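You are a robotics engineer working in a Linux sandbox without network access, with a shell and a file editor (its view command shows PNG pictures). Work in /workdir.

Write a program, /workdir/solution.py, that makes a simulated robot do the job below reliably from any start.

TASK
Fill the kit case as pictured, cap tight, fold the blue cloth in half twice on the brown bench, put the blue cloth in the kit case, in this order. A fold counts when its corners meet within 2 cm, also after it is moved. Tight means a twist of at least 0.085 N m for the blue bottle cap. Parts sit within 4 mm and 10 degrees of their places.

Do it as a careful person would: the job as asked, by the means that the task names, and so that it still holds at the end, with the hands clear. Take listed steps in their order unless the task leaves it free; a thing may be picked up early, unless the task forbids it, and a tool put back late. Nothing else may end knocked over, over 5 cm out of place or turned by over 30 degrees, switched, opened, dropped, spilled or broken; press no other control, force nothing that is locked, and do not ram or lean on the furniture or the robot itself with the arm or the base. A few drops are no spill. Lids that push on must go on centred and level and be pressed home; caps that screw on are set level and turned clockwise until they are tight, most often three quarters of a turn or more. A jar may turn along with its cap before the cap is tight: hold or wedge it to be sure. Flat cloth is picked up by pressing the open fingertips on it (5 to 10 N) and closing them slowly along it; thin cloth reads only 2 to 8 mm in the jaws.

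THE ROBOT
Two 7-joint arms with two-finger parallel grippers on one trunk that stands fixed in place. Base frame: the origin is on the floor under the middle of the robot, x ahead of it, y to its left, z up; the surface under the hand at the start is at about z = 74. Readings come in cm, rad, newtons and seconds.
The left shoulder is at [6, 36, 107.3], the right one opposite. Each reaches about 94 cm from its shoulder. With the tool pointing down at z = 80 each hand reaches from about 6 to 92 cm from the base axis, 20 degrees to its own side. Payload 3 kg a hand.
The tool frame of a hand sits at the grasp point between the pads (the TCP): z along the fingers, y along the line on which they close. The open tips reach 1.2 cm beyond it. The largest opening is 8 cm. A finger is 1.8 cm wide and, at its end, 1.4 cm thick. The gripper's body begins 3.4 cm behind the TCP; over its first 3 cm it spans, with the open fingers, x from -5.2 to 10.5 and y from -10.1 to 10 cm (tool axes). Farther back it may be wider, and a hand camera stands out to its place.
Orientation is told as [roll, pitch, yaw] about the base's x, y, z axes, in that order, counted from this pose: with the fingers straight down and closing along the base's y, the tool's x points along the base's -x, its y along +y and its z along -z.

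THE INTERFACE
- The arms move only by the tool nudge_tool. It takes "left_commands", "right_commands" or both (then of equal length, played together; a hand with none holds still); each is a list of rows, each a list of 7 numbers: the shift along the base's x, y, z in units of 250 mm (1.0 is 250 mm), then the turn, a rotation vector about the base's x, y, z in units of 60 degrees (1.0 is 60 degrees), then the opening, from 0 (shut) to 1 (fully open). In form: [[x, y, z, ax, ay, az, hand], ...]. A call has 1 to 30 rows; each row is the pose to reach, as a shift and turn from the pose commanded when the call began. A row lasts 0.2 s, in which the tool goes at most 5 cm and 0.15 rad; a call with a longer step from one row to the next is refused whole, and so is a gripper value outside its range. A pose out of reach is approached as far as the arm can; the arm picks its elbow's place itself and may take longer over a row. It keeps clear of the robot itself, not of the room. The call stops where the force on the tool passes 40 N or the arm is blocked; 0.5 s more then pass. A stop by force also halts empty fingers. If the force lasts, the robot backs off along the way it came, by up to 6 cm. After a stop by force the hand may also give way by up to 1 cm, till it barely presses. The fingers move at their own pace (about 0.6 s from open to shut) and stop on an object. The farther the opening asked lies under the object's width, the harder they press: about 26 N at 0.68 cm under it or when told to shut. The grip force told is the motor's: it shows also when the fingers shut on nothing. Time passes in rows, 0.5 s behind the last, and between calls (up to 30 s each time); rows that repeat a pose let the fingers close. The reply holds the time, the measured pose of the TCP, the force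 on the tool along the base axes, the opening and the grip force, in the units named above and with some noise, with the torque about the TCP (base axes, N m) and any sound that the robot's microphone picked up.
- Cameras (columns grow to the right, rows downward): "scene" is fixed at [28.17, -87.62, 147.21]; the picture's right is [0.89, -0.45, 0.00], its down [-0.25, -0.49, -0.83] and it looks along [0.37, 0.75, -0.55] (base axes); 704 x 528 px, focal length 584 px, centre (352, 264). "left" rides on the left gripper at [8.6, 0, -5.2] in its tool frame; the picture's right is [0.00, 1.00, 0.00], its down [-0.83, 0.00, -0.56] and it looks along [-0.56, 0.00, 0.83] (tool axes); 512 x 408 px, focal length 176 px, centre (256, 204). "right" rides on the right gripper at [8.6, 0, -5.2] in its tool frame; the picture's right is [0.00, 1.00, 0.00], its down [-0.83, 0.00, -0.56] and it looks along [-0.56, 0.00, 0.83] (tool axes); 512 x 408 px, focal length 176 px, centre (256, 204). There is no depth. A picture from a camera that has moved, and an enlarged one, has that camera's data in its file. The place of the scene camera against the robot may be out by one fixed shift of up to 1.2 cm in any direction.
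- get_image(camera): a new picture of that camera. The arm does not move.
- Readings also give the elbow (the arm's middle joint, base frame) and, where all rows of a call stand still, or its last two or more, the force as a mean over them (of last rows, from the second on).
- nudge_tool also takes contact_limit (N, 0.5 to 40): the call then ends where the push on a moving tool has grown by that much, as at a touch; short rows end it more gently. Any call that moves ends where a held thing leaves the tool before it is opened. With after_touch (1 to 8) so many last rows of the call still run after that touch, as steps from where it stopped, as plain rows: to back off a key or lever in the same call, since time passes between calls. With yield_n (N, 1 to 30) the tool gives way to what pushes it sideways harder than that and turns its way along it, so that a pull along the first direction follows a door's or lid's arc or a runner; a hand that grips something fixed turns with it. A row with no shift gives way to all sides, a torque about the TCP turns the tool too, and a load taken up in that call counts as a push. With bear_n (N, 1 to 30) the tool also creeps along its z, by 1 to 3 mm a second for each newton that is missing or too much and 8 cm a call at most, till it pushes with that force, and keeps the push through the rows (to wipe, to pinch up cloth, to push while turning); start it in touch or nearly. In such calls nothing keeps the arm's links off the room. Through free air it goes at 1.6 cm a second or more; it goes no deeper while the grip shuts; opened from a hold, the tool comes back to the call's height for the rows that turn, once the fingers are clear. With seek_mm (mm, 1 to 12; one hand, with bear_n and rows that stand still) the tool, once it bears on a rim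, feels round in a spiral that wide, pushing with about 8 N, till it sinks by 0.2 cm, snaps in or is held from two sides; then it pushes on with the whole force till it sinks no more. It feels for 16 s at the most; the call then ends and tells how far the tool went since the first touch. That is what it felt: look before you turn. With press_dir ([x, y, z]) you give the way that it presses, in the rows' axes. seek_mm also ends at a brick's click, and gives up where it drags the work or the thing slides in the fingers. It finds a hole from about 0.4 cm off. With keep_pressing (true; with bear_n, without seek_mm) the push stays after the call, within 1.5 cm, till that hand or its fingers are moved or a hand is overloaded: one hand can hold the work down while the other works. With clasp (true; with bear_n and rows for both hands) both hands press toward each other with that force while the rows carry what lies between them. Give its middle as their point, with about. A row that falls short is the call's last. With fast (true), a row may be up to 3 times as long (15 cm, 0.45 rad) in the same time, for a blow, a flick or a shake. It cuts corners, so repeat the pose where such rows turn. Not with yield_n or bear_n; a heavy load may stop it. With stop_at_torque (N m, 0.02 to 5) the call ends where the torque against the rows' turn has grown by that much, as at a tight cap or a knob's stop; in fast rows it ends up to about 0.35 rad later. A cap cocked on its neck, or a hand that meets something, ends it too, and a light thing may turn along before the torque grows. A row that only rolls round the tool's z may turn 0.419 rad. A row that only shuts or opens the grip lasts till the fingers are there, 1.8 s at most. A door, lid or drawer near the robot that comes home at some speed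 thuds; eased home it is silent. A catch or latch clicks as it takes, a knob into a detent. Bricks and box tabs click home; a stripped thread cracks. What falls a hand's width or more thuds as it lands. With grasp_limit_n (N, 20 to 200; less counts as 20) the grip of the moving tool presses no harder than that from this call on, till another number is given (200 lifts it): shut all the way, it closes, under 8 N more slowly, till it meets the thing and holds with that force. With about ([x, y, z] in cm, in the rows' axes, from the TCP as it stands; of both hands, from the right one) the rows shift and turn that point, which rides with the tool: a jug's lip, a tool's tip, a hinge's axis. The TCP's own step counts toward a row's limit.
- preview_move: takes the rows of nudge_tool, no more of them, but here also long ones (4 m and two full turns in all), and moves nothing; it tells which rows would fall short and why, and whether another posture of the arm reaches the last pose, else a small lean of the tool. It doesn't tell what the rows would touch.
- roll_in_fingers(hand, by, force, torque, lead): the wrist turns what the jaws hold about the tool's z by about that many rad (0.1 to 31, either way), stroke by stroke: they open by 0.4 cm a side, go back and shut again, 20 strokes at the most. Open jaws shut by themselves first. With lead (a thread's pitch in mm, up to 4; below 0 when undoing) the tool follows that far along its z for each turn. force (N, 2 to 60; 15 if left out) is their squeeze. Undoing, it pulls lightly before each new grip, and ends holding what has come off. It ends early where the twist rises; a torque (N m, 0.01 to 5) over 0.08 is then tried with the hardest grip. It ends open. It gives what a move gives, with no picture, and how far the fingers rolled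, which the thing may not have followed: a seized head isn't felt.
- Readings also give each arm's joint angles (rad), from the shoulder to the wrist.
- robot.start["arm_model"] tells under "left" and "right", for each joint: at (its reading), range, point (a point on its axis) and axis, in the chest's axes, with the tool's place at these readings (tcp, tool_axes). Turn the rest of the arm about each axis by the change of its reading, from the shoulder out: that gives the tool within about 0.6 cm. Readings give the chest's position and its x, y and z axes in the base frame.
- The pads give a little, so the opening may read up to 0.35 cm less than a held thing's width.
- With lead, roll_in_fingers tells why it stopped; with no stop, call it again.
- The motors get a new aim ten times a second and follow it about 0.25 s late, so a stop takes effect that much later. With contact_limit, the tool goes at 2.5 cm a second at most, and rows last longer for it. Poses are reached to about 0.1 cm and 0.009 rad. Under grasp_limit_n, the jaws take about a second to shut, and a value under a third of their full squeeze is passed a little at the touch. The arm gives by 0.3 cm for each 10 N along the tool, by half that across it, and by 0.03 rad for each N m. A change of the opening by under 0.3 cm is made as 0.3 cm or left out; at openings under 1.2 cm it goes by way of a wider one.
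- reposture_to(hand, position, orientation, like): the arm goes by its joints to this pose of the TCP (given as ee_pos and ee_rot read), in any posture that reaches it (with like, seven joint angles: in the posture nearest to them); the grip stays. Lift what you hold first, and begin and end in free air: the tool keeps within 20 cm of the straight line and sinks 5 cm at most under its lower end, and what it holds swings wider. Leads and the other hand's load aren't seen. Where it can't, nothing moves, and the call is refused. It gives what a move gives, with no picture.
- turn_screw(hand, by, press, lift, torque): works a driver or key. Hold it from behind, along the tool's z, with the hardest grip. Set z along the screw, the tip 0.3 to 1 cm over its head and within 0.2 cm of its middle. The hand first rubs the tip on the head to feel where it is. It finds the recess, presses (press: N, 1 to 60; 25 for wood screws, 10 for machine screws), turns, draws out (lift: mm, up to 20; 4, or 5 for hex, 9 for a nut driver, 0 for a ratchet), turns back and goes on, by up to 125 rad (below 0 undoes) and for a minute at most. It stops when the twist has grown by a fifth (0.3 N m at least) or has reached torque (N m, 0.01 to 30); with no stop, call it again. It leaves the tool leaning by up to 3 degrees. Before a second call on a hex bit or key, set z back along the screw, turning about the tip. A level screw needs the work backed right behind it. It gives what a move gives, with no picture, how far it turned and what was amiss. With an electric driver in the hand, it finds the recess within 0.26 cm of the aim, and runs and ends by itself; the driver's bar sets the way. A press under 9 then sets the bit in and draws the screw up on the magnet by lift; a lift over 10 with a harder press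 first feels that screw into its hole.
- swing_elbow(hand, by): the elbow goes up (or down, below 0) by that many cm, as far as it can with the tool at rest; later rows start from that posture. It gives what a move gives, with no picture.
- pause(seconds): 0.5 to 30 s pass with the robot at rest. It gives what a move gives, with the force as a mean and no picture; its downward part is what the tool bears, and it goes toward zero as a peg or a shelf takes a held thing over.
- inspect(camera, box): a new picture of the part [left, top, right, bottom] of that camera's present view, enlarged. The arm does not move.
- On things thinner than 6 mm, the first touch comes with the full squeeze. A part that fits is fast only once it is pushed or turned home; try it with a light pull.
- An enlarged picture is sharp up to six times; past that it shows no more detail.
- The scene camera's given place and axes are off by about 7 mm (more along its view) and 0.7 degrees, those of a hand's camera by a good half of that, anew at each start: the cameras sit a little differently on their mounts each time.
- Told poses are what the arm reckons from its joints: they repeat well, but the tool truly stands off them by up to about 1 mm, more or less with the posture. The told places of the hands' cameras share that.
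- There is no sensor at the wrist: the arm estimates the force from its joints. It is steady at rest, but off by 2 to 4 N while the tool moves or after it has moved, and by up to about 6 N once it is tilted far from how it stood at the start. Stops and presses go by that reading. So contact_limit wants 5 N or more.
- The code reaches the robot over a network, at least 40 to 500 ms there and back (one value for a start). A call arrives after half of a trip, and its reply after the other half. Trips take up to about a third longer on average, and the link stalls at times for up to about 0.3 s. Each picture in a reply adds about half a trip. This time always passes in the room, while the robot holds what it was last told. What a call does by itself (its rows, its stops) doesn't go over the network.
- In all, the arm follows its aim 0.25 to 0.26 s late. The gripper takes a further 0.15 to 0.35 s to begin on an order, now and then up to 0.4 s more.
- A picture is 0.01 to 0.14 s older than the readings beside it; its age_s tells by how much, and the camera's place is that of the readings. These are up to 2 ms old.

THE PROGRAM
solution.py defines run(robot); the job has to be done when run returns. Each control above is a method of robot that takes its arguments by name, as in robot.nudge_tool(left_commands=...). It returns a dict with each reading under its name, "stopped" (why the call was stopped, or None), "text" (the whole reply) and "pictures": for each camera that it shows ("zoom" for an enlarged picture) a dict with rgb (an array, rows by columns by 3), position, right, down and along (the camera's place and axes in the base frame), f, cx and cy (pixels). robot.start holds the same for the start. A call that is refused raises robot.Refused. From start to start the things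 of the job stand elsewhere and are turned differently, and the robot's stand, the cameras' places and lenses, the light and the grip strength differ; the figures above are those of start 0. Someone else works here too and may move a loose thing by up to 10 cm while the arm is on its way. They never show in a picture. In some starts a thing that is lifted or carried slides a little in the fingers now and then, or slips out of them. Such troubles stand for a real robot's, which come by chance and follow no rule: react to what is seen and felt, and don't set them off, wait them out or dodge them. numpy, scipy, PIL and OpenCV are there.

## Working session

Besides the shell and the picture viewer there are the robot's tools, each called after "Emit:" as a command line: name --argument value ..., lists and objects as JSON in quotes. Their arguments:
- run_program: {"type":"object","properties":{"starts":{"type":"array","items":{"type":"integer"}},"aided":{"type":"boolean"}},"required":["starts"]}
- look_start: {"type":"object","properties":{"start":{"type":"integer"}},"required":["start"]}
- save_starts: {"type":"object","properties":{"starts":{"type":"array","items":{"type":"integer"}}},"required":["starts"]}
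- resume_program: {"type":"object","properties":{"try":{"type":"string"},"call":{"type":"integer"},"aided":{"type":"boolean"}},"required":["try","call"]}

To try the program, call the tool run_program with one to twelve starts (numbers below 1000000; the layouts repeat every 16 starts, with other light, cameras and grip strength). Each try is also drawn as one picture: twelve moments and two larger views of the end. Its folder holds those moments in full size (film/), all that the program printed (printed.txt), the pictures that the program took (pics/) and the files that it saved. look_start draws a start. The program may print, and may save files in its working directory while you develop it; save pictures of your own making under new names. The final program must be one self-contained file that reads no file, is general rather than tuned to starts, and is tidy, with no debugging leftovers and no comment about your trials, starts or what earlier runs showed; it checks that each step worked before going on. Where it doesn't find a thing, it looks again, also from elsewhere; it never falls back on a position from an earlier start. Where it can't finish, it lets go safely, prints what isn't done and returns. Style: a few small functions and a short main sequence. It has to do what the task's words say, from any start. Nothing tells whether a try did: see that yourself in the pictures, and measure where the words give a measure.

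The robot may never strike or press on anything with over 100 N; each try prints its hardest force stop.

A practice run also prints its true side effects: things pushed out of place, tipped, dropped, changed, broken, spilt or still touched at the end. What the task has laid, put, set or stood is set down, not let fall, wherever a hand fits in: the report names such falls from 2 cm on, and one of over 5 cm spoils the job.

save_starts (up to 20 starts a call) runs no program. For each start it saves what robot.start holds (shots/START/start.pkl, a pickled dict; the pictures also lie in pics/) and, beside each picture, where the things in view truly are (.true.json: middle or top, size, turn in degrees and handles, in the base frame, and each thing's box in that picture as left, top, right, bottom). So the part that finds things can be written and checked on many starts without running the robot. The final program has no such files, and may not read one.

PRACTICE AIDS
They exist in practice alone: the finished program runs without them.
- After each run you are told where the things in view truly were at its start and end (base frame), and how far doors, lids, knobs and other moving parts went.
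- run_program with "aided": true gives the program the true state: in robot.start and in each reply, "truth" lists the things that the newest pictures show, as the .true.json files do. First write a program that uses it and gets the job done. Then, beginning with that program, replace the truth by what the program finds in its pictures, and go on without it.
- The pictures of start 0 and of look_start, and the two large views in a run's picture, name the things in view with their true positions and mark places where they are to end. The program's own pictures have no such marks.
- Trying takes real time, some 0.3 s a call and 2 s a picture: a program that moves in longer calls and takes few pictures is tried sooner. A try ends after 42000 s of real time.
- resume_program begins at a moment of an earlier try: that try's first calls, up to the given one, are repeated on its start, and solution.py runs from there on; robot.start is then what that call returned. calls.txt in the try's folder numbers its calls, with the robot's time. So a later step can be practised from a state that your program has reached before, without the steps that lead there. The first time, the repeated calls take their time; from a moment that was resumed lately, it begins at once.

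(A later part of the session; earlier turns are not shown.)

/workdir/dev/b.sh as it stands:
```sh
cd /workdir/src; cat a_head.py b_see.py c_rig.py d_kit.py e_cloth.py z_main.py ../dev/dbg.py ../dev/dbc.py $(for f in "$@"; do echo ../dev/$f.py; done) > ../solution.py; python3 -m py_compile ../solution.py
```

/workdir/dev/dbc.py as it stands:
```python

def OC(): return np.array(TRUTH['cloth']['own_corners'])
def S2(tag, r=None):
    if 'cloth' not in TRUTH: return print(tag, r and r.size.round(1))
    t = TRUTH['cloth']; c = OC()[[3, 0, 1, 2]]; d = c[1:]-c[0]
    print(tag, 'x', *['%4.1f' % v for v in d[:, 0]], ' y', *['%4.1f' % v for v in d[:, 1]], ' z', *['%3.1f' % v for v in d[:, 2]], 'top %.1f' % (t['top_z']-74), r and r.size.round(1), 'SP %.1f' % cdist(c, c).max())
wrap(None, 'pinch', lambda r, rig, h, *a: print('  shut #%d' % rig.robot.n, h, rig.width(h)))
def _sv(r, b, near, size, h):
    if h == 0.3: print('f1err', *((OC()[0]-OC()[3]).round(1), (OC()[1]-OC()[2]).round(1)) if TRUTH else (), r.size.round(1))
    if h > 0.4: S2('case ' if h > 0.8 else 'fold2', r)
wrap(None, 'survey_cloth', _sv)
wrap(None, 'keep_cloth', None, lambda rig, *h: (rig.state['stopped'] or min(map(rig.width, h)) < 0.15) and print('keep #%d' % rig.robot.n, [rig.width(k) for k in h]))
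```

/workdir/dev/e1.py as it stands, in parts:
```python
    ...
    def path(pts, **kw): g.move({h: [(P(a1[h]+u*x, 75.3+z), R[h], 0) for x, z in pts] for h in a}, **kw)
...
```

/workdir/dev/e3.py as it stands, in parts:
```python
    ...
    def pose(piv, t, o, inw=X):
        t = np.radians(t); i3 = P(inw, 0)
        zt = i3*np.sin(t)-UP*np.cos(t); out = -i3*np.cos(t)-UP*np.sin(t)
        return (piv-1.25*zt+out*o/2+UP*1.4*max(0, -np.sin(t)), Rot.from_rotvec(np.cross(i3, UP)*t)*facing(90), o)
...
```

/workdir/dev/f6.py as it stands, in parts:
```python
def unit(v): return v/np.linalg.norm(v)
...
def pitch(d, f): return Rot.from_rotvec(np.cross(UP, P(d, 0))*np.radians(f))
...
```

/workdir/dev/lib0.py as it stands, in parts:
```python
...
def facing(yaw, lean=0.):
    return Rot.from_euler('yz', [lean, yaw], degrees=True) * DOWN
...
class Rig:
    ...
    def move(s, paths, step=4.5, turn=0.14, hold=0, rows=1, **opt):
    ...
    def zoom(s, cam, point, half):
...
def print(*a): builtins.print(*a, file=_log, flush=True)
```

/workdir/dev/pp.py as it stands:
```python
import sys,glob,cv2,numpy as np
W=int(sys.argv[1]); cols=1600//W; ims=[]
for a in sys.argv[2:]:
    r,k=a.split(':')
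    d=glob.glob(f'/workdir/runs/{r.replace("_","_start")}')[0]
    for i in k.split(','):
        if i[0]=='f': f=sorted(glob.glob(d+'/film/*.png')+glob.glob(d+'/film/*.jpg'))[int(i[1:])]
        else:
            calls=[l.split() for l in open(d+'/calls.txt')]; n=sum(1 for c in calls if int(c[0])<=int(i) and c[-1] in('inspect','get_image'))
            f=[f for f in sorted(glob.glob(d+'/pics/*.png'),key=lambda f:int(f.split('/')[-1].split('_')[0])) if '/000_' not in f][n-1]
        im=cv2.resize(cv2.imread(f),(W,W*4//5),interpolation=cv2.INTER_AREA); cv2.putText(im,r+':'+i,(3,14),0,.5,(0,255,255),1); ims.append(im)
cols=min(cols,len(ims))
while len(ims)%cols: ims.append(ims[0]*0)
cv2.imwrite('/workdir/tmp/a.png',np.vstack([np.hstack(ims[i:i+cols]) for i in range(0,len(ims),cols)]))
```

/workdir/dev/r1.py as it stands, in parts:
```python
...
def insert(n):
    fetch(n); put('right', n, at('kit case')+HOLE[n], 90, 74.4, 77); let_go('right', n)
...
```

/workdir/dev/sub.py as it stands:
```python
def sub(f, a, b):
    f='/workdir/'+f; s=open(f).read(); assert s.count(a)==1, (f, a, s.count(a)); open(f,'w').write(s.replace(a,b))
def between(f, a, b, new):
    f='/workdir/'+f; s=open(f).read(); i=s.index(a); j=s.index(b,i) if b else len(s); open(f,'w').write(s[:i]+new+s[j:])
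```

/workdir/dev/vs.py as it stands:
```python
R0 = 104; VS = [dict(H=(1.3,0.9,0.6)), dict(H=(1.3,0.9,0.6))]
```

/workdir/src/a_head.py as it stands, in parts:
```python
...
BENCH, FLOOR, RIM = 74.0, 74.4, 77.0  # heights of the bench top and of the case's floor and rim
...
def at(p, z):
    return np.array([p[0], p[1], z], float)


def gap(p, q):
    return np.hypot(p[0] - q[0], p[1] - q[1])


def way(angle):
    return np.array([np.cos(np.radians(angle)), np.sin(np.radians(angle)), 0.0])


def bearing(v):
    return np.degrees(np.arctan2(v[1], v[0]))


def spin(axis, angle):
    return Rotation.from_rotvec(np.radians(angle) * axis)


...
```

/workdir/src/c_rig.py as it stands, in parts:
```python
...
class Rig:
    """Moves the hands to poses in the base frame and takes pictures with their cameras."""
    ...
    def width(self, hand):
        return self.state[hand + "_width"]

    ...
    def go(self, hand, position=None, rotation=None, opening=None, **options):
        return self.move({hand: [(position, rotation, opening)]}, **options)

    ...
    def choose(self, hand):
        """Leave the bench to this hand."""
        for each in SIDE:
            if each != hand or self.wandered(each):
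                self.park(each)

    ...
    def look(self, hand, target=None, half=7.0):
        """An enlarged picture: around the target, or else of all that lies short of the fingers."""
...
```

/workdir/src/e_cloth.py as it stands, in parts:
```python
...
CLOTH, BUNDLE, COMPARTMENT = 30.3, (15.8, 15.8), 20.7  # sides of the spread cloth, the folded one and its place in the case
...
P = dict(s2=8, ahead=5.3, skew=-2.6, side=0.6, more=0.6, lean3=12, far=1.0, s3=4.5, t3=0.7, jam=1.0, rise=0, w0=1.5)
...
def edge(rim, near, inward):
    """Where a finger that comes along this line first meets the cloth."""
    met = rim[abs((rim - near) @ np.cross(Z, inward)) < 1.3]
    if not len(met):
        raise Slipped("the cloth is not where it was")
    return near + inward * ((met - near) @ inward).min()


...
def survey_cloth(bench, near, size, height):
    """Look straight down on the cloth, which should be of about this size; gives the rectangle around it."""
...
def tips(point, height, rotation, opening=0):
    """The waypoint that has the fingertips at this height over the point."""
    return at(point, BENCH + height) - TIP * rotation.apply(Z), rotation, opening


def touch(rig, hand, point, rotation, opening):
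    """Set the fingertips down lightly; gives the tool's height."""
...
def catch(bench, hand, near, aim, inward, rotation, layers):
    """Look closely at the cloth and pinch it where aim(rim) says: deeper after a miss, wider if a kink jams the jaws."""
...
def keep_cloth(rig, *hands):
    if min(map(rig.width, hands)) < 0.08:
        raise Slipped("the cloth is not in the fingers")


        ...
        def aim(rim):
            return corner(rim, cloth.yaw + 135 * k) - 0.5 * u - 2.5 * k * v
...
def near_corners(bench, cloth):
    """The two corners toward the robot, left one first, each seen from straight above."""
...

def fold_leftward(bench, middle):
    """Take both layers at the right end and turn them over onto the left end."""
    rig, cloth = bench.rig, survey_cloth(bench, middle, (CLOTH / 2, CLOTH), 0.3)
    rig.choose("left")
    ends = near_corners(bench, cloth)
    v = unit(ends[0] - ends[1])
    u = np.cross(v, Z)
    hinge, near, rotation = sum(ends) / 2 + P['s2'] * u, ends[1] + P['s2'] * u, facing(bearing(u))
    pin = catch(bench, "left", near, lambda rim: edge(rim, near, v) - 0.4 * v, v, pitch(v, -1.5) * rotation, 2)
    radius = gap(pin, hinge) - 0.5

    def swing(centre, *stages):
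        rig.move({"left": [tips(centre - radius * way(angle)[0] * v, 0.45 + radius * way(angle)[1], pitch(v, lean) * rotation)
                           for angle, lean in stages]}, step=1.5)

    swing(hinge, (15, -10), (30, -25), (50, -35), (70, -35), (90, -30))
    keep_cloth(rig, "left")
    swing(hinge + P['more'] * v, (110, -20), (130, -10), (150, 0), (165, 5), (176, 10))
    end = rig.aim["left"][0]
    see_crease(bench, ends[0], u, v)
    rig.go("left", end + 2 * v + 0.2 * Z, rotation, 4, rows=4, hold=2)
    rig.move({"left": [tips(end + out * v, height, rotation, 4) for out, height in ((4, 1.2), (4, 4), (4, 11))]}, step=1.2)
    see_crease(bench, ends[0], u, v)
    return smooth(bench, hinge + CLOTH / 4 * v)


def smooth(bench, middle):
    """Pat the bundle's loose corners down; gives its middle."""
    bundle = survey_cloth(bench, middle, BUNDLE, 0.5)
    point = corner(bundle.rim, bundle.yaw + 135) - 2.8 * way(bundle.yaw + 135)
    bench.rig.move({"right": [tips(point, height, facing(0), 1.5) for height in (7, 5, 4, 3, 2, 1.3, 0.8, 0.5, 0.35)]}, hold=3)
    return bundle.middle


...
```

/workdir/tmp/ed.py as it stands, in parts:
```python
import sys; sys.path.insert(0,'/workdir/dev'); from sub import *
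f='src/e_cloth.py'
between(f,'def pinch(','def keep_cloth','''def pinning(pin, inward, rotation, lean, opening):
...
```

```bash
cd /workdir; for s in 12 4 13 28; do echo "== $s"; grep -E 'SCAN|FAIL|STOP|Trying' runs/107_start$s/log.txt | cut -d' ' -f3- | cut -c1-100; done
```

```text
== 12
#78 span 3.6 w 0.23 0.25 edge -0.6 corners [0.5 1.5]
#88 span 3.8 w 1.01 1.01 edge -0.9 corners [ 0.23 -0.39]
#97 span 4.0 w 0.25 0.25 edge -1.0 corners [ 0.23 -0.27]
#106 span 4.2 w 0.25 0.25 edge -1.1 corners [-0.57 -1.38]
#115 span 4.4 w 0.29 0.29 edge -1.9 corners [-0.07 -0.99]
#124 span 4.6 w 0.34 0.34 edge -2.6 corners [-0.32 -1.16]
#133 span 4.8 w 0.29 0.29 edge -3.1 corners [ 0.01 -0.82]
#142 span 5.0 w 0.25 0.25 edge -2.9 corners [-0.38 -1.22]
#151 span 5.2 w 0.22 0.22 edge -3.6 corners [-0.2  -1.04]
== 4
#80 span 3.6 w 0.18 0.18 edge -0.5 corners [0.51 1.02]
#89 span 3.8 w 0.26 0.26 edge -1.0 corners [0.42 0.04]
#98 span 4.0 w 0.26 0.26 edge -1.0 corners [ 0.05 -0.53]
#107 span 4.2 w 0.33 0.33 edge -0.9 corners [-0.25 -0.73]
#116 span 4.4 w 0.26 0.26 edge -1.4 corners [-0.09 -0.18]
#125 span 4.6 w 0.26 0.26 edge -1.1 corners [-1.32 -1.61]
#134 span 4.8 w 0.33 0.30 edge -0.6 corners [-1.73 -1.92]
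#143 span 5.0 w 0.26 0.26 edge -2.0 corners [-0.54 -0.62]
== 13
#82 span 3.6 w 0.38 0.19 edge -0.4 corners [0.43 1.23]
#91 span 3.8 w 0.27 0.27 edge 0.3 corners [-0.32  0.17]
#100 span 4.0 w 0.38 0.27 edge -0.2 corners [-0.02  0.27]
#109 span 4.2 w 0.23 0.23 edge -1.0 corners [-0.23 -0.43]
#118 span 4.4 w 0.30 0.30 edge -2.2 corners [ 0.01 -0.48]
#127 span 4.6 w 0.42 0.42 edge -2.3 corners [-0.27 -0.76]
#136 span 4.8 w 0.23 0.23 edge -2.5 corners [-0.26 -0.65]
#145 span 5.0 w 0.23 0.23 edge -2.1 corners [-0.75 -1.14]
#154 span 5.2 w 0.23 0.23 edge -2.0 corners [-0.81 -1.1 ]
#163 span 5.4 w 0.23 0.23 edge -1.8 corners [-0.92 -0.82]
#172 span 5.6 w 0.42 0.23 edge -1.9 corners [-0.72 -0.62]
#181 span 5.8 w 0.23 0.23 edge -2.5 corners [-0.23 -0.62]
#190 span 6.0 w 0.27 0.27 edge -1.5 corners [-1.19 -1.38]
#199 span 6.2 w 0.38 0.27 edge -1.9 corners [-0.48  0.35]
#208 span 6.4 w 0.23 0.23 edge -1.7 corners [-0.88 -1.05]
#217 span 6.6 w 0.53 0.27 edge -1.6 corners [-0.32 -0.69]
#226 span 6.8 w 0.34 0.34 edge -1.9 corners [-0.73 -1.71]
#235 span 7.0 w 0.27 0.27 edge -1.9 corners [-0.48  0.26]
#244 span 7.2 w 0.27 0.27 edge -2.5 corners [0.04 0.28]
== 28
#80 span 3.6 w 0.18 0.18 edge -0.4 corners [0.36 1.17]
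#90 span 3.8 w 0.31 0.31 edge 0.8 corners [0.6 0.5]
#100 span 4.0 w 0.40 0.40 edge 0.5 corners [0.45 1.35]
#110 span 4.2 w 0.31 0.31 edge 0.8 corners [0.48 1.17]
#120 span 4.4 w 0.37 0.37 edge -0.1 corners [0.42 0.92]
#130 span 4.6 w 0.33 0.33 edge -0.3 corners [1.52 0.63]
#140 span 4.8 w 0.40 0.40 edge 0.3 corners [1.54 0.65]
#150 span 5.0 w 0.33 0.33 edge -1.6 corners [1.35 0.97]
#160 span 5.2 w 0.26 0.26 edge -2.7 corners [0.89 0.9 ]
#170 span 5.4 w 0.31 0.31 edge -2.6 corners [1.1  0.82]
#180 span 5.6 w 0.29 0.29 edge -2.3 corners [1.31 0.82]
#190 span 5.8 w 0.26 0.26 edge -3.1 corners [1.29 0.81]
#200 span 6.0 w 0.44 0.42 edge -2.7 corners [1.12 0.73]
#210 span 6.2 w 0.33 0.33 edge -3.4 corners [0.7  0.71]
#220 span 6.4 w 0.40 0.40 edge -2.8 corners [1.13 0.65]
#230 span 6.6 w 0.44 0.44 edge -2.9 corners [1.74 0.55]
#240 span 6.8 w 0.48 0.48 edge -1.3 corners [1.17 0.48]
#250 span 7.0 w 0.42 0.42 edge -0.2 corners [0.59 0.6 ]
#260 span 7.2 w 0.35 0.35 edge 0.1 corners [0.68 0.79]
```

```bash
cd /workdir; python3 dev/pp.py 400 107_28:79,99,119,149,169,199,229,259 107_12:87
```

```text
(no output)
```

View /workdir/tmp/a.png

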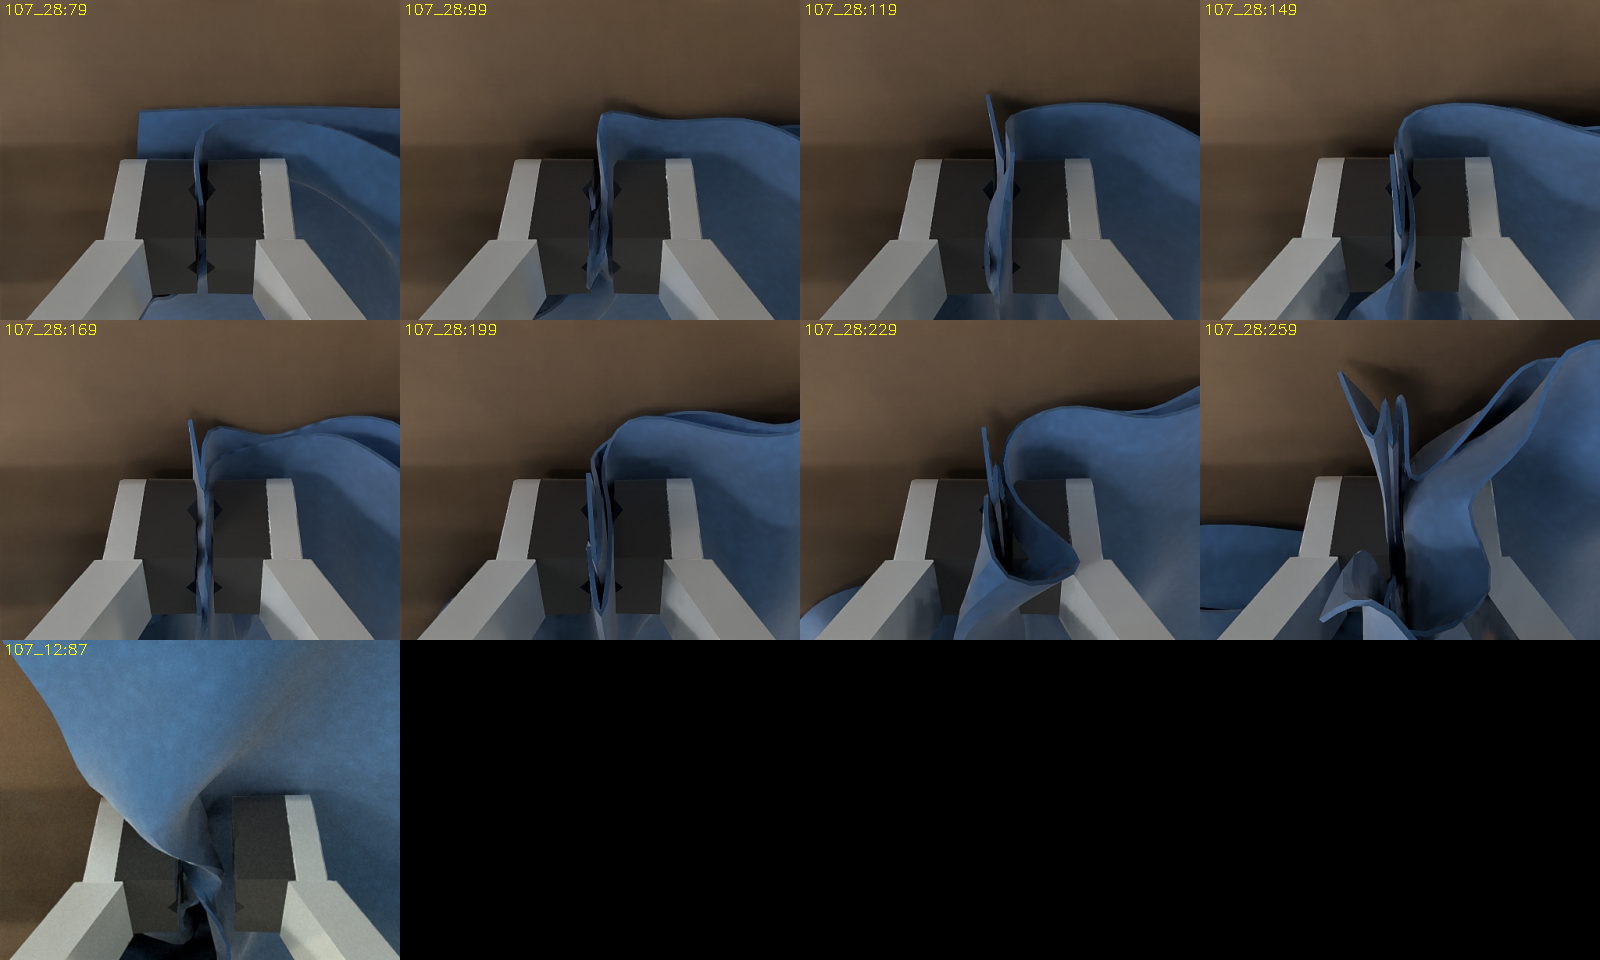

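```bash
cd /workdir; cp dev/e_cloth_v5.py src/e_cloth.py; python3 - <<'E'
import sys; sys.path.insert(0,'dev')
from sub import *
f='src/e_cloth.py'
s=open(f).read()
a=s.index('def fold_leftward('); b=s.index('def smooth(')
s=s[:a]+'''def turn_over(rig, pin, hinge, v):
    """Swing the pinched edge over the hinge, along v, and let it unroll."""
    rotation, radius = facing(bearing(v) - 90), gap(pin, hinge) - 0.5

    def swing(centre, *stages):
        rig.move({"left": [tips(centre - radius * way(angle)[0] * v, 0.45 + radius * way(angle)[1], pitch(v, lean) * rotation)
                           for angle, lean in stages]}, step=1.5)

    swing(hinge, (15, -10), (30, -25), (50, -35), (70, -35), (90, -30))
    keep_cloth(rig, "left")
    swing(hinge + P['more'] * v, (110, -20), (130, -10), (150, 0), (165, 5), (176, 10))
    end = rig.aim["left"][0]
    rig.go("left", end + 2 * v + 0.2 * Z, rotation, 4, rows=4, hold=2)
    rig.move({"left": [tips(end + out * v, height, rotation, 4) for out, height in ((4, 1.2), (4, 4), (0, 11))]}, step=1.2)


def fold_leftward(bench, middle):
    """Take both layers at the right end and turn them over onto the left end."""
    rig, cloth = bench.rig, survey_cloth(bench, middle, (CLOTH / 2, CLOTH), 0.3)
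    rig.choose("left")
    ends = near_corners(bench, cloth)
    v = unit(ends[0] - ends[1])
    u = np.cross(v, Z)
    hinge, near = sum(ends) / 2 + P['s2'] * u, ends[1] + P['s2'] * u
    pin = catch(bench, "left", near, lambda rim: edge(rim, near, v) - 0.4 * v, v, pitch(v, -1.5) * facing(bearing(u)), 2)
    turn_over(rig, pin, hinge, v)
    return smooth(bench, hinge + CLOTH / 4 * v)


'''+s[b:]
open(f,'w').write(s)
E
cat > dev/w2.py <<'E'

def run(robot):
    rig = Rig(robot); h = 'left'
    p, R = rig.pose(h); rig.aim[h] = (p, R, 0)
    v = unit(at(R.apply(Y), 0)); u = np.cross(v, Z)
    rig.look(h, p, 4)
    print('w', rig.width(h), p, rig.state['left_contact_force'], OC())
    for k in range(4):
        if rig.width(h) < 0.7: break
        w = rig.width(h)
        rig.go(h, None, None, w + 0.5)
        rig.go(h, p + 0.4 * (k + 1) * Z, None, w + 0.5)
        rig.look(h, p, 4)
        rig.go(h, None, None, 0)
        rig.look(h, p, 4)
        print('#%d w' % rig.robot.n, rig.width(h))
    c = OC()[3]; hinge = p + v * ((c - p) @ v - 15.0)
    turn_over(rig, p, hinge, v)
    rig.look(h); S2('fold2')
E
sh dev/b.sh m h0 w2
```

```text
(no output)
```

Emit:
resume_program --try "106_start12" --call 77 --aided true

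```text
start 12: the program ran to its end; ended at 197 s after 13 calls; force stops 0; side effects: none; picture: runs/108_start12/film.png
truly, at the start (base frame, cm): silver dip bottle middle [64.6, 27.9, 77.6], turned -18.0 degrees; red polish pot middle [48.7, 21.5, 76.1], turned 161.0 degrees; round brush middle [70.7, 20.5, 79.2], turned 67.0 degrees; blue bottle cap middle [58.5, 32.6, 74.8], turned -101.0 degrees; white pot lid middle [44.9, 28.4, 74.5], turned -148.0 degrees; blue cloth middle [49.7, -7.0, 74.0], its own corners [[31.3, 5.4, 74.1], [37.2, -24.3, 74.1], [67.1, -18.9, 74.1], [61.2, 10.8, 74.1]], 100% lying open; brown bench top [64.0, -7.0, 74.0], turned -90.0 degrees; kit case top [46.0, -37.0, 74.4], turned -90.0 degrees; brush block middle [70.7, 20.5, 75.2], turned -113.0 degrees; care kit leaflet middle [84.4, -12.3, 87.3], turned -87.0 degrees; kit case middle [49.0, -37.0, 75.5], turned -90.0 degrees
truly, at the end (base frame, cm): red polish pot middle [48.7, 21.5, 76.1], turned 161.0 degrees; blue cloth middle [44.9, 1.2, 74.4], its own corners [[38.1, 9.2, 74.2], [38.5, 9.1, 74.9], [38.8, 8.4, 74.9], [38.1, 8.6, 74.1]], 27% lying open; brown bench top [64.0, -7.0, 74.0], turned -90.0 degrees; kit case top [46.0, -37.0, 74.4], turned -90.0 degrees; brush block middle [70.7, 20.5, 75.2], turned -113.0 degrees; kit case middle [49.0, -37.0, 75.5], turned -90.0 degrees; care kit leaflet middle [84.4, -12.3, 87.3], turned -87.0 degrees
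```

```bash
cd /workdir; cat runs/108_*/log.txt; ls runs/108_*/pics
```

```text
178 w 1.13 [ 45.07 -17.    75.55] [-0.9, -0.5, 1.0] [[ 38.3   8.8  74.3]
 [ 39.6 -20.3  75. ]
 [ 39.1 -21.   74.1]
 [ 38.1   8.6  74.1]]
184 #8 w 0.22
197 fold2 x  0.0  0.4  0.7  y  0.6  0.5 -0.2  z 0.1 0.8 0.8 top 3.7 None SP 1.3
101_left.json
101_left.png
102_right.json
102_right.png
103_zoom.json
103_zoom.png
107_zoom.json
107_zoom.png
109_zoom.json
109_zoom.png
115_zoom.json
115_zoom.png
```

```bash
cd /workdir; cat > dev/z.py <<'E'
import sys,glob,cv2,numpy as np
W=int(sys.argv[1]); cols=1600//W; ims=[]
for r in sys.argv[2:]:
    for f in sorted(glob.glob(f'/workdir/runs/{r}_*/pics/*zoom.png'),key=lambda f:int(f.split('/')[-1].split('_')[0])):
        im=cv2.resize(cv2.imread(f),(W,W*4//5),interpolation=cv2.INTER_AREA); cv2.putText(im,r+':'+f.split('/')[-1][:3],(3,14),0,.5,(0,255,255),1); ims.append(im)
cols=min(cols,len(ims))
while len(ims)%cols: ims.append(ims[0]*0)
cv2.imwrite('/workdir/tmp/a.png',np.vstack([np.hstack(ims[i:i+cols]) for i in range(0,len(ims),cols)]))
E
python3 dev/z.py 400 108
```

```text
(no output)
```

View /workdir/tmp/a.png

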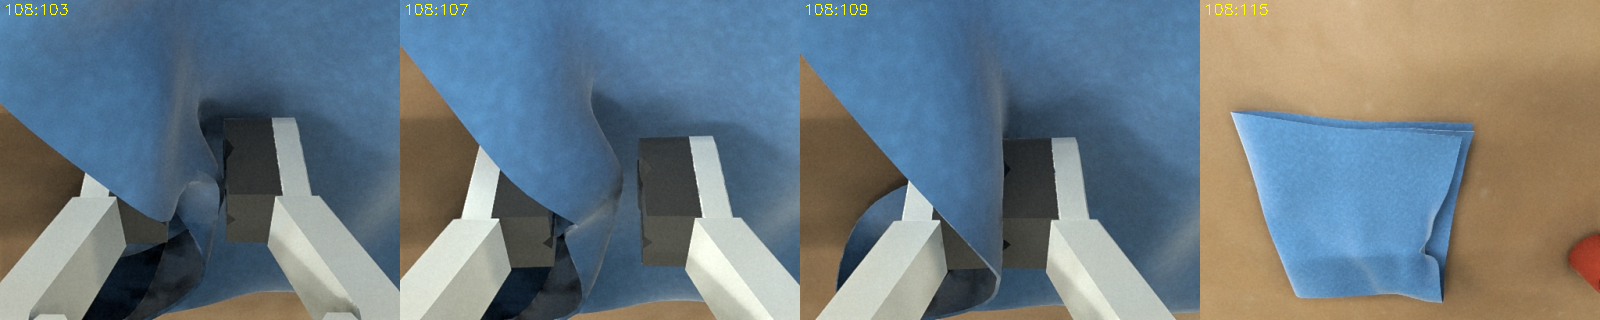

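```bash
cd /workdir; cat runs/106_start19/log.txt | cut -c1-150 | tail -6; sed -n 103,116p runs/106_start19/calls.txt;  cat runs/106_start5/log.txt | cut -c1-150 | tail -4; sed -n 95,104p runs/106_start5/calls.txt; cat dev/vs.py dev/h17.py | head -60
```

```text
215 crease #93 [14.98 14.6  14.21] w 4.02 u [0.2 0.7 0.5 0.1] v [-0.1  -0.19  0.01 -0.6 ] z [0.1 0.2 0.8 0.9]
224 fold2 x  0.5  0.3 -0.1  y -0.1  0.1 -0.5  z 0.1 0.7 0.8 top 3.3 [16.3 15.8] SP 1.0
241 fold2 x  0.5  0.3 -0.1  y -0.1  0.1 -0.5  z 0.1 0.7 0.8 top 3.3 [16.3 15.8] SP 1.0
258   shut #111 right 0.5
258 pinched x  0.5  0.4 -0.6  y -0.1  0.0 -2.7  z 0.1 1.0 1.3 top 4.4 None SP 3.1
279 case  x  0.6  0.3 -0.9  y  0.0 -0.5 -4.1  z 0.2 0.8 0.9 top 4.3 [16.7 15. ] SP 4.4
103 241.1 s nudge_tool
104 241.5 s inspect
105 243.9 s nudge_tool
106 244.4 s inspect
107 246.0 s nudge_tool
108 248.8 s nudge_tool
109 251.4 s nudge_tool
110 256.4 s nudge_tool
111 257.9 s nudge_tool
112 258.3 s inspect
113 264.3 s nudge_tool
114 268.8 s nudge_tool
115 270.9 s nudge_tool
116 273.1 s nudge_tool
198 fold2 x -0.1  0.0  0.1  y  0.0  0.2 -0.4  z 0.1 0.7 0.8 top 3.6 [15.7 16. ] SP 0.9
213   shut #101 right 1.2
213 pinched x -0.2  0.0  0.1  y  0.1  0.3 -0.5  z 0.1 0.9 0.9 top 4.3 None SP 1.0
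230 case  x -3.2 -1.9 -2.2  y -5.7 -4.9 -6.0  z -1.3 -0.6 -0.6 top 4.6 [17.2 16.6] SP 6.7
95 200.3 s nudge_tool
96 200.4 s inspect
97 201.7 s nudge_tool
98 204.1 s nudge_tool
99 206.5 s nudge_tool
100 211.4 s nudge_tool
101 212.7 s nudge_tool
102 212.8 s inspect
103 218.5 s nudge_tool
104 222.7 s nudge_tool

R0 = 104; VS = [dict(H=(1.3,0.9,0.6)), dict(H=(1.3,0.9,0.6))]

def peek(rig, tag, p):
    rig.move({'right': [(at(rig.aim['right'][0], 86), None, None), (at(p - 7 * X, 86), pitch(X, -25) * facing(180), 8)]}, step=2); rig.look('right', p - 4 * X, 11)
    c = OC()[[3, 0, 1, 2]]; print(tag, c[0], *(c[1:] - c[0]).T, 'top %.1f' % TRUTH['cloth']['top_z'], 'SP %.1f' % cdist(c, c).max())
def peek(rig, tag, p):
    rig.move({'right': [(at(rig.aim['right'][0], 83), None, None), (at(p - 8 * X, 81), facing(0), 8)]}, step=2); rig.look('right', p - 4 * X, 11)
    c = OC()[[3, 0, 1, 2]]; print(tag, c[0], *(c[1:] - c[0]).T, 'top %.1f' % TRUTH['cloth']['top_z'], 'SP %.1f' % cdist(c, c).max())
def run(robot):
    V = dict(floor=0.4, s=3, H=(1.6, 1.2, 0.9, 0.7), back=0); V.update(VS[(RUN - R0) % len(VS)]); print(VS[(RUN - R0) % len(VS)])
    rig = Rig(robot); h = 'right'; rig.look(h)
    mid = at(TRUTH['cloth']['centre'], BENCH); peek(rig, 'start', mid)
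    for H in V['H']:
        tip = OC()[3]; y0 = np.array(TRUTH['cloth']['corners'])[:, 1].min(); p = at((tip[0] + V['s'], y0 - V['back']), BENCH); R = facing(90)
        rig.move({h: [tips(p, 7, R, 2), tips(p, 4, R, 2)]}, step=1.5)
        rig.move({h: [tips(p, V['floor'] + H, R, 2), tips(p + 11 * Y, V['floor'] + H, R, 2), tips(p + 11 * Y, 3, R, 2)]}, step=0.6, contact_limit=12); peek(rig, H, mid)
```

```bash
cd /workdir; cat > dev/w3.py <<'E'

def run(robot):
    rig = Rig(robot); h = 'right'
    p, R = rig.pose(h); v = unit(at(R.apply(Y), 0)); u = np.cross(v, Z); pin = p + 4 * v; z = p[2] - 0.2
    print(p, rig.state['right_contact_force'])
    for w in (8, 7, 6, 5, 4, 3, 2, 1, 0):
        rig.go(h, at(pin - w / 2 * v, z), R, w, rows=2)
        f = rig.state['right_contact_force']
        rig.look(h, at(pin - 2 * u, 75), 9); S2('w %.1f %s' % (rig.width(h), f))
    rig.go(h, at(pin, z + 0.5), R, 0, hold=2); rig.look(h, at(pin - 2 * u, 75), 9); S2('up')
E
sh dev/b.sh m h0 w3
```

```text
(no output)
```

Emit:
resume_program --try "106_start19" --call 109 --aided true

```text
start 19: the program ran to its end; ended at 274 s after 22 calls; force stops 0; side effects: silver cloth is still touched; picture: runs/109_start19/film.png
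truly, at the start (base frame, cm): silver dip bottle middle [39.7, 26.0, 77.6], turned 147.0 degrees; red polish pot middle [69.7, 16.3, 76.2], turned 85.0 degrees; round brush middle [51.9, 34.3, 79.2], turned 119.0 degrees; blue bottle cap middle [64.9, 40.7, 74.8], turned 70.0 degrees; white pot lid middle [40.7, 39.2, 74.5], turned 68.0 degrees; blue cloth middle [57.2, 5.3, 74.0], its own corners [[40.7, 20.2, 74.1], [42.4, -10.0, 74.1], [72.7, -9.0, 74.1], [71.1, 21.2, 74.1]], 100% lying open; brown bench top [64.0, 3.0, 74.0], turned -90.0 degrees; kit case top [46.0, -27.0, 74.4], turned -90.0 degrees; kit case middle [49.0, -27.0, 75.5], turned -90.0 degrees; brush block middle [51.9, 34.3, 75.2], turned -61.0 degrees; care kit leaflet middle [83.7, -9.0, 87.3], turned -94.0 degrees
truly, at the end (base frame, cm): silver dip bottle middle [39.7, 26.1, 77.6], turned 147.0 degrees; red polish pot middle [61.7, 14.7, 76.1], turned 84.0 degrees; round brush middle [51.9, 34.3, 79.2], turned 119.0 degrees; blue bottle cap middle [64.9, 40.7, 74.8], turned 70.0 degrees; white pot lid middle [40.7, 39.2, 74.5], turned 68.0 degrees; blue cloth middle [44.7, 13.2, 74.9], its own corners [[38.1, 19.5, 74.1], [37.9, 19.6, 74.8], [37.5, 18.3, 74.9], [37.6, 19.5, 74.1]], 20% lying open; brown bench top [64.0, 3.0, 74.0], turned -90.0 degrees; kit case top [46.0, -27.0, 74.4], turned -90.0 degrees; brush block middle [51.9, 34.3, 75.2], turned -61.0 degrees; kit case middle [49.0, -27.0, 75.5], turned -90.0 degrees
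```

```bash
cd /workdir; cat runs/109_*/log.txt; python3 dev/z.py 400 109
```

```text
251 [42.05  7.   75.57] [0.9, 0.6, 1.9]
254 w 7.9 [0.8, 0.1, 5.0] x  0.5  0.3  0.0  y -0.1  0.1 -0.5  z 0.1 0.7 0.9 top 3.3 None SP 1.0
256 w 7.0 [0.7, -1.2, 4.9] x  0.5  0.3 -0.1  y -0.1  0.1 -0.5  z 0.1 0.7 0.9 top 3.2 None SP 1.1
258 w 6.0 [0.5, -1.7, 5.0] x  0.5  0.4  0.0  y -0.1  0.1 -0.5  z 0.1 0.7 0.8 top 3.2 None SP 0.9
261 w 5.0 [0.2, -0.2, 4.2] x  0.5  0.3 -0.1  y  0.0  0.1 -0.7  z 0.1 0.7 0.9 top 3.2 None SP 1.2
263 w 4.0 [0.0, -1.4, 5.1] x  0.5  0.3 -0.1  y -0.1  0.1 -0.6  z 0.1 0.7 0.9 top 3.7 None SP 1.1
264 w 2.9 [0.0, -1.6, 4.7] x  0.4  0.2 -0.1  y -0.1  0.1 -0.7  z 0.1 0.7 0.8 top 4.0 None SP 1.1
267 w 2.0 [-1.2, 0.2, 4.4] x  0.5  0.3 -0.1  y -0.1  0.1 -1.0  z 0.1 0.7 0.9 top 3.7 None SP 1.3
269 w 1.0 [-0.4, -1.0, 4.6] x  0.5  0.2 -0.1  y  0.0  0.1 -1.2  z 0.1 0.6 0.8 top 3.9 None SP 1.5
271 w 0.4 [0.4, -0.1, 4.8] x  0.5  0.3 -0.1  y  0.0  0.1 -1.3  z 0.1 0.6 0.7 top 3.9 None SP 1.6
273 up x  0.5  0.3 -0.1  y  0.0  0.1 -1.2  z 0.0 0.7 0.8 top 4.2 None SP 1.6
```

View /workdir/tmp/a.png

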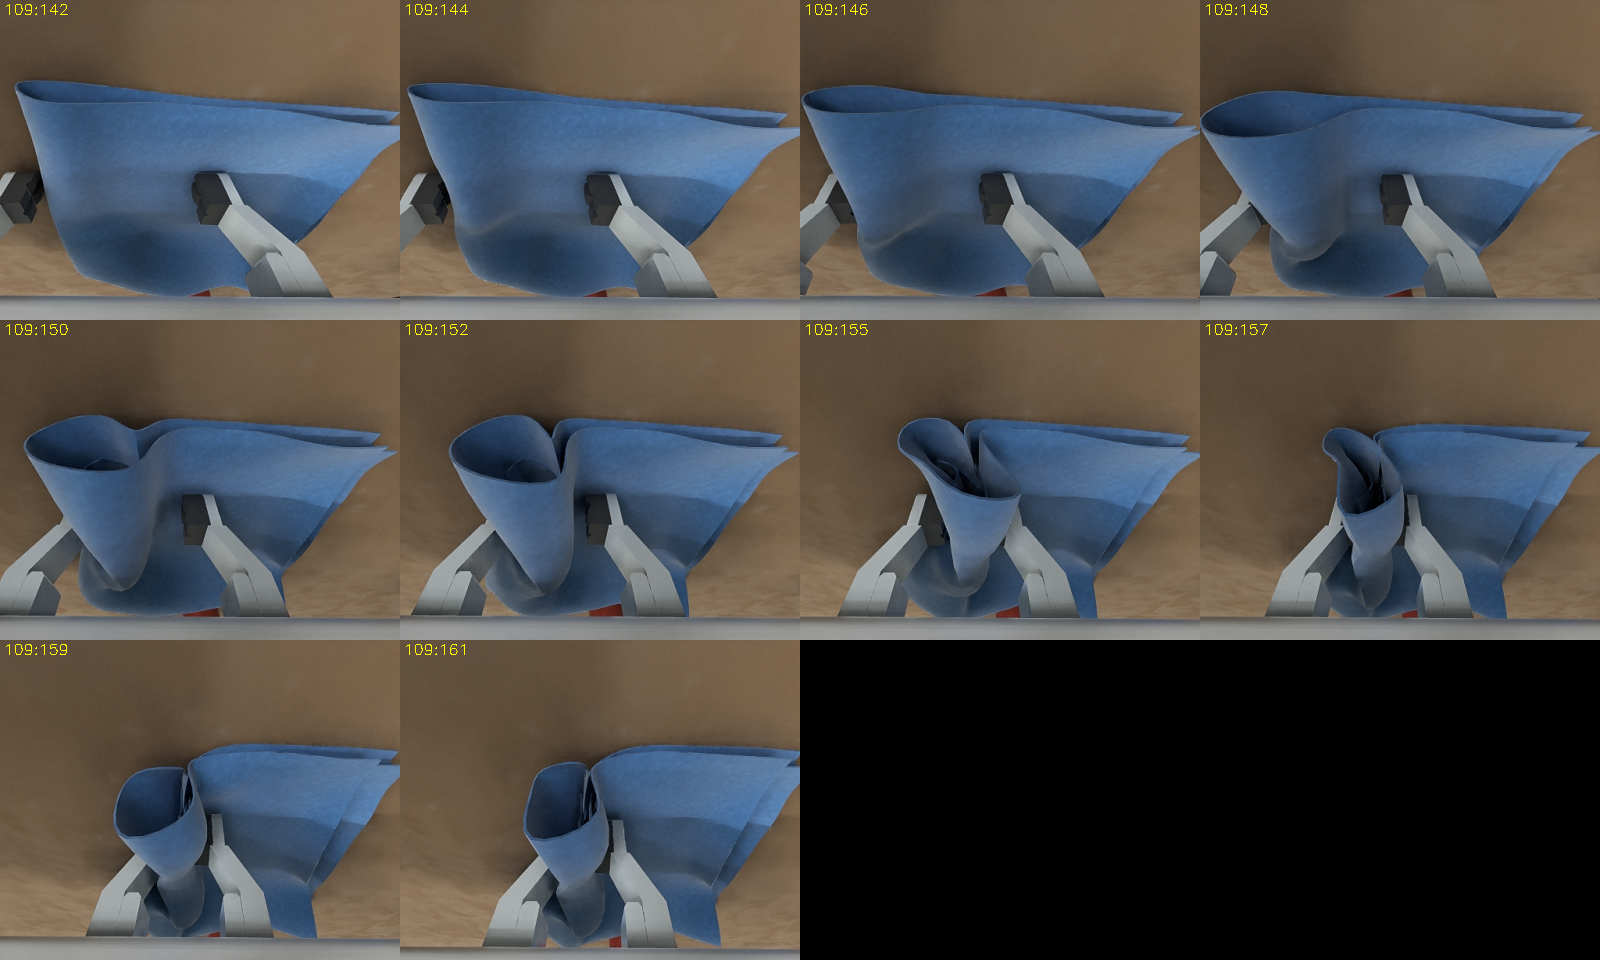

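```bash
cd /workdir; cat > dev/w4.py <<'E'

def run(robot):
    V = dict(depth=0.2, t3=0.7, n=2, ds=0, span=8, lean=12, rise=0.3, out=0); V.update(VS[(RUN - R0) % len(VS)]); print(START, VS[(RUN - R0) % len(VS)])
    rig = Rig(robot); h = 'right'; span = V['span']
    p, R = rig.pose(h); v = unit(at(R.apply(Y), 0)); u = np.cross(v, Z); taken = facing(bearing(u)); R = pitch(v, V['t3']) * taken
    pin = at(p + (span - 4 - V['out']) * v + V['ds'] * u, BENCH); middle = at(p + 3.8 * v + 3.3 * u, BENCH)
    z0 = touch(rig, h, pin - span / 2 * v, R, span); z = z0 - V['depth']
    st = rig.move({h: [(at(pin - w / 2 * v, z), R, w) for w in np.linspace(span, 0, 2 + int(V['n'] * span))]}, hold=3)
    f = rig.state['right_contact_force']
    rig.go(h, at(pin, z0 + V['rise']), R, 0, hold=2); ws = [rig.width(h)]
    for k in range(3):
        if rig.width(h) < 0.85: break
        w = rig.width(h) + 0.5
        rig.go(h, None, None, w); rig.go(h, rig.aim[h][0] + 0.4 * Z, None, w); rig.go(h, None, None, 0); ws.append(rig.width(h))
    rig.look(h, at(pin - 2 * u, 75), 9); S2('z %.2f F %.0f w %s' % (z0, f[2], ws))
    home = at(np.array(CASES[START % 16]) - (3, 0), BENCH); end = home + spin(Z, -bearing(u)).apply(pin - middle) - Y
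    def over(behind, height, lean, opening=0): return tips(end + behind * Y, height, pitch(Y, lean) * facing(0), opening)
    rig.move({h: [tips(pin, 3, taken), tips(pin + 2.5 * v, 11.5, taken), over(16.5, 11.5, 0)]}, step=1.5)
    L = V['lean']
    rig.move({h: [over(12.5, 6, 0), over(5, 5, 0), over(1, 3, L), over(0, 2.4, L)]}, step=1.2)
    rig.go(h, *over(-3, 2.4, L, 7), rows=4, hold=2)
    rig.go(h, *over(-3, 12, 0, 7), step=1.5)
    rig.look(h, home, 13); S2('case')
CASES = [(49,-22),(64,-32),(44,-32),(49,-27),(49,-27),(54,-32),(44,-32),(39,-27),(54,-32),(54,-32),(49,-22),(44,-32),(49,-37),(54,-32),(39,-32),(39,-32)]
E
echo "
R0 = 110; VS = [dict(), dict(depth=0.5, t3=1.5), dict(n=3.4), dict(ds=-1.5), dict(out=1.5)]" > dev/vs.py
sh dev/b.sh m h0 vs w4; cat dev/j.sh
```

```text
cd /workdir; for r in $(seq -f %03g $1 $2); do echo "$r $(ls -d runs/${r}_* | sed 's/.*start//') $(cat runs/${r}_*/log.txt | cut -d' ' -f2- | tr '\n' ' ' | sed 's/  */ /g; s/\[ /[/g; s/ \]/]/g; s/shut #[0-9]* [a-z]*/w/g')"; done
```

Emit:
resume_program --try "106_start19" --call 107 --aided true

```text
start 19: the program ran to its end; ended at 277 s after 13 calls; force stops 0; side effects: none; picture: runs/110_start19/film.png
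truly, at the start (base frame, cm): silver dip bottle middle [39.7, 26.0, 77.6], turned 147.0 degrees; red polish pot middle [69.7, 16.3, 76.2], turned 85.0 degrees; round brush middle [51.9, 34.3, 79.2], turned 119.0 degrees; blue bottle cap middle [64.9, 40.7, 74.8], turned 70.0 degrees; white pot lid middle [40.7, 39.2, 74.5], turned 68.0 degrees; blue cloth middle [57.2, 5.3, 74.0], its own corners [[40.7, 20.2, 74.1], [42.4, -10.0, 74.1], [72.7, -9.0, 74.1], [71.1, 21.2, 74.1]], 100% lying open; brown bench top [64.0, 3.0, 74.0], turned -90.0 degrees; kit case top [46.0, -27.0, 74.4], turned -90.0 degrees; kit case middle [49.0, -27.0, 75.5], turned -90.0 degrees; brush block middle [51.9, 34.3, 75.2], turned -61.0 degrees; care kit leaflet middle [83.7, -9.0, 87.3], turned -94.0 degrees
truly, at the end (base frame, cm): silver dip bottle middle [39.7, 26.1, 77.6], turned 147.0 degrees; red polish pot middle [61.7, 14.7, 76.1], turned 84.0 degrees; round brush middle [51.9, 34.3, 79.2], turned 119.0 degrees; blue bottle cap middle [64.9, 40.7, 74.8], turned 70.0 degrees; white pot lid middle [40.7, 39.2, 74.5], turned 68.0 degrees; blue cloth middle [45.2, -26.3, 75.2], its own corners [[37.1, -20.5, 74.6], [37.9, -20.1, 75.1], [37.2, -21.3, 75.2], [38.2, -18.8, 74.5]], 25% lying open; brown bench top [64.0, 3.0, 74.0], turned -90.0 degrees; kit case top [46.0, -27.0, 74.4], turned -90.0 degrees; kit case middle [49.0, -27.0, 75.5], turned -90.0 degrees; brush block middle [51.9, 34.3, 75.2], turned -61.0 degrees
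```

Emit:
resume_program --try "106_start19" --call 107 --aided true

```text
start 19: the program ran to its end; ended at 276 s after 13 calls; force stops 0; side effects: none; picture: runs/111_start19/film.png
truly, at the start (base frame, cm): silver dip bottle middle [39.7, 26.0, 77.6], turned 147.0 degrees; red polish pot middle [69.7, 16.3, 76.2], turned 85.0 degrees; round brush middle [51.9, 34.3, 79.2], turned 119.0 degrees; blue bottle cap middle [64.9, 40.7, 74.8], turned 70.0 degrees; white pot lid middle [40.7, 39.2, 74.5], turned 68.0 degrees; blue cloth middle [57.2, 5.3, 74.0], its own corners [[40.7, 20.2, 74.1], [42.4, -10.0, 74.1], [72.7, -9.0, 74.1], [71.1, 21.2, 74.1]], 100% lying open; brown bench top [64.0, 3.0, 74.0], turned -90.0 degrees; kit case top [46.0, -27.0, 74.4], turned -90.0 degrees; kit case middle [49.0, -27.0, 75.5], turned -90.0 degrees; brush block middle [51.9, 34.3, 75.2], turned -61.0 degrees; care kit leaflet middle [83.7, -9.0, 87.3], turned -94.0 degrees
truly, at the end (base frame, cm): silver dip bottle middle [39.7, 26.1, 77.6], turned 147.0 degrees; red polish pot middle [61.7, 14.7, 76.1], turned 84.0 degrees; round brush middle [51.9, 34.3, 79.2], turned 119.0 degrees; blue bottle cap middle [64.9, 40.7, 74.8], turned 70.0 degrees; white pot lid middle [40.7, 39.2, 74.5], turned 68.0 degrees; blue cloth middle [45.2, -26.1, 75.2], its own corners [[37.5, -20.3, 74.6], [37.4, -20.5, 75.0], [36.8, -21.7, 75.3], [37.5, -20.2, 74.5]], 24% lying open; brown bench top [64.0, 3.0, 74.0], turned -90.0 degrees; kit case top [46.0, -27.0, 74.4], turned -90.0 degrees; kit case middle [49.0, -27.0, 75.5], turned -90.0 degrees; brush block middle [51.9, 34.3, 75.2], turned -61.0 degrees
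```

Emit:
resume_program --try "106_start19" --call 107 --aided true

```text
start 19: the program ran to its end; ended at 280 s after 14 calls; force stops 0; side effects: none; picture: runs/112_start19/film.png
truly, at the start (base frame, cm): silver dip bottle middle [39.7, 26.0, 77.6], turned 147.0 degrees; red polish pot middle [69.7, 16.3, 76.2], turned 85.0 degrees; round brush middle [51.9, 34.3, 79.2], turned 119.0 degrees; blue bottle cap middle [64.9, 40.7, 74.8], turned 70.0 degrees; white pot lid middle [40.7, 39.2, 74.5], turned 68.0 degrees; blue cloth middle [57.2, 5.3, 74.0], its own corners [[40.7, 20.2, 74.1], [42.4, -10.0, 74.1], [72.7, -9.0, 74.1], [71.1, 21.2, 74.1]], 100% lying open; brown bench top [64.0, 3.0, 74.0], turned -90.0 degrees; kit case top [46.0, -27.0, 74.4], turned -90.0 degrees; kit case middle [49.0, -27.0, 75.5], turned -90.0 degrees; brush block middle [51.9, 34.3, 75.2], turned -61.0 degrees; care kit leaflet middle [83.7, -9.0, 87.3], turned -94.0 degrees
truly, at the end (base frame, cm): silver dip bottle middle [39.7, 26.1, 77.6], turned 147.0 degrees; red polish pot middle [61.7, 14.7, 76.1], turned 84.0 degrees; round brush middle [51.9, 34.3, 79.2], turned 119.0 degrees; blue bottle cap middle [64.9, 40.7, 74.8], turned 70.0 degrees; white pot lid middle [40.7, 39.2, 74.5], turned 68.0 degrees; blue cloth middle [45.3, -26.4, 75.4], its own corners [[37.8, -20.7, 74.6], [37.7, -20.9, 75.1], [37.1, -22.1, 75.3], [37.5, -20.6, 74.5]], 23% lying open; brown bench top [64.0, 3.0, 74.0], turned -90.0 degrees; kit case top [46.0, -27.0, 74.4], turned -90.0 degrees; kit case middle [49.0, -27.0, 75.5], turned -90.0 degrees; brush block middle [51.9, 34.3, 75.2], turned -61.0 degrees
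```

Emit:
resume_program --try "106_start19" --call 107 --aided true

```text
start 19: the program ran to its end; ended at 276 s after 13 calls; force stops 0; side effects: none; picture: runs/113_start19/film.png
truly, at the start (base frame, cm): silver dip bottle middle [39.7, 26.0, 77.6], turned 147.0 degrees; red polish pot middle [69.7, 16.3, 76.2], turned 85.0 degrees; round brush middle [51.9, 34.3, 79.2], turned 119.0 degrees; blue bottle cap middle [64.9, 40.7, 74.8], turned 70.0 degrees; white pot lid middle [40.7, 39.2, 74.5], turned 68.0 degrees; blue cloth middle [57.2, 5.3, 74.0], its own corners [[40.7, 20.2, 74.1], [42.4, -10.0, 74.1], [72.7, -9.0, 74.1], [71.1, 21.2, 74.1]], 100% lying open; brown bench top [64.0, 3.0, 74.0], turned -90.0 degrees; kit case top [46.0, -27.0, 74.4], turned -90.0 degrees; kit case middle [49.0, -27.0, 75.5], turned -90.0 degrees; brush block middle [51.9, 34.3, 75.2], turned -61.0 degrees; care kit leaflet middle [83.7, -9.0, 87.3], turned -94.0 degrees
truly, at the end (base frame, cm): silver dip bottle middle [39.7, 26.1, 77.6], turned 147.0 degrees; red polish pot middle [61.7, 14.7, 76.1], turned 84.0 degrees; round brush middle [51.9, 34.3, 79.2], turned 119.0 degrees; blue bottle cap middle [64.9, 40.7, 74.8], turned 70.0 degrees; white pot lid middle [40.7, 39.2, 74.5], turned 68.0 degrees; blue cloth middle [44.2, -25.1, 75.6], its own corners [[36.4, -20.6, 74.6], [36.4, -20.7, 74.9], [35.8, -22.0, 75.1], [37.1, -20.3, 74.5]], 22% lying open; brown bench top [64.0, 3.0, 74.0], turned -90.0 degrees; kit case top [46.0, -27.0, 74.4], turned -90.0 degrees; kit case middle [49.0, -27.0, 75.5], turned -90.0 degrees; brush block middle [51.9, 34.3, 75.2], turned -61.0 degrees
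```

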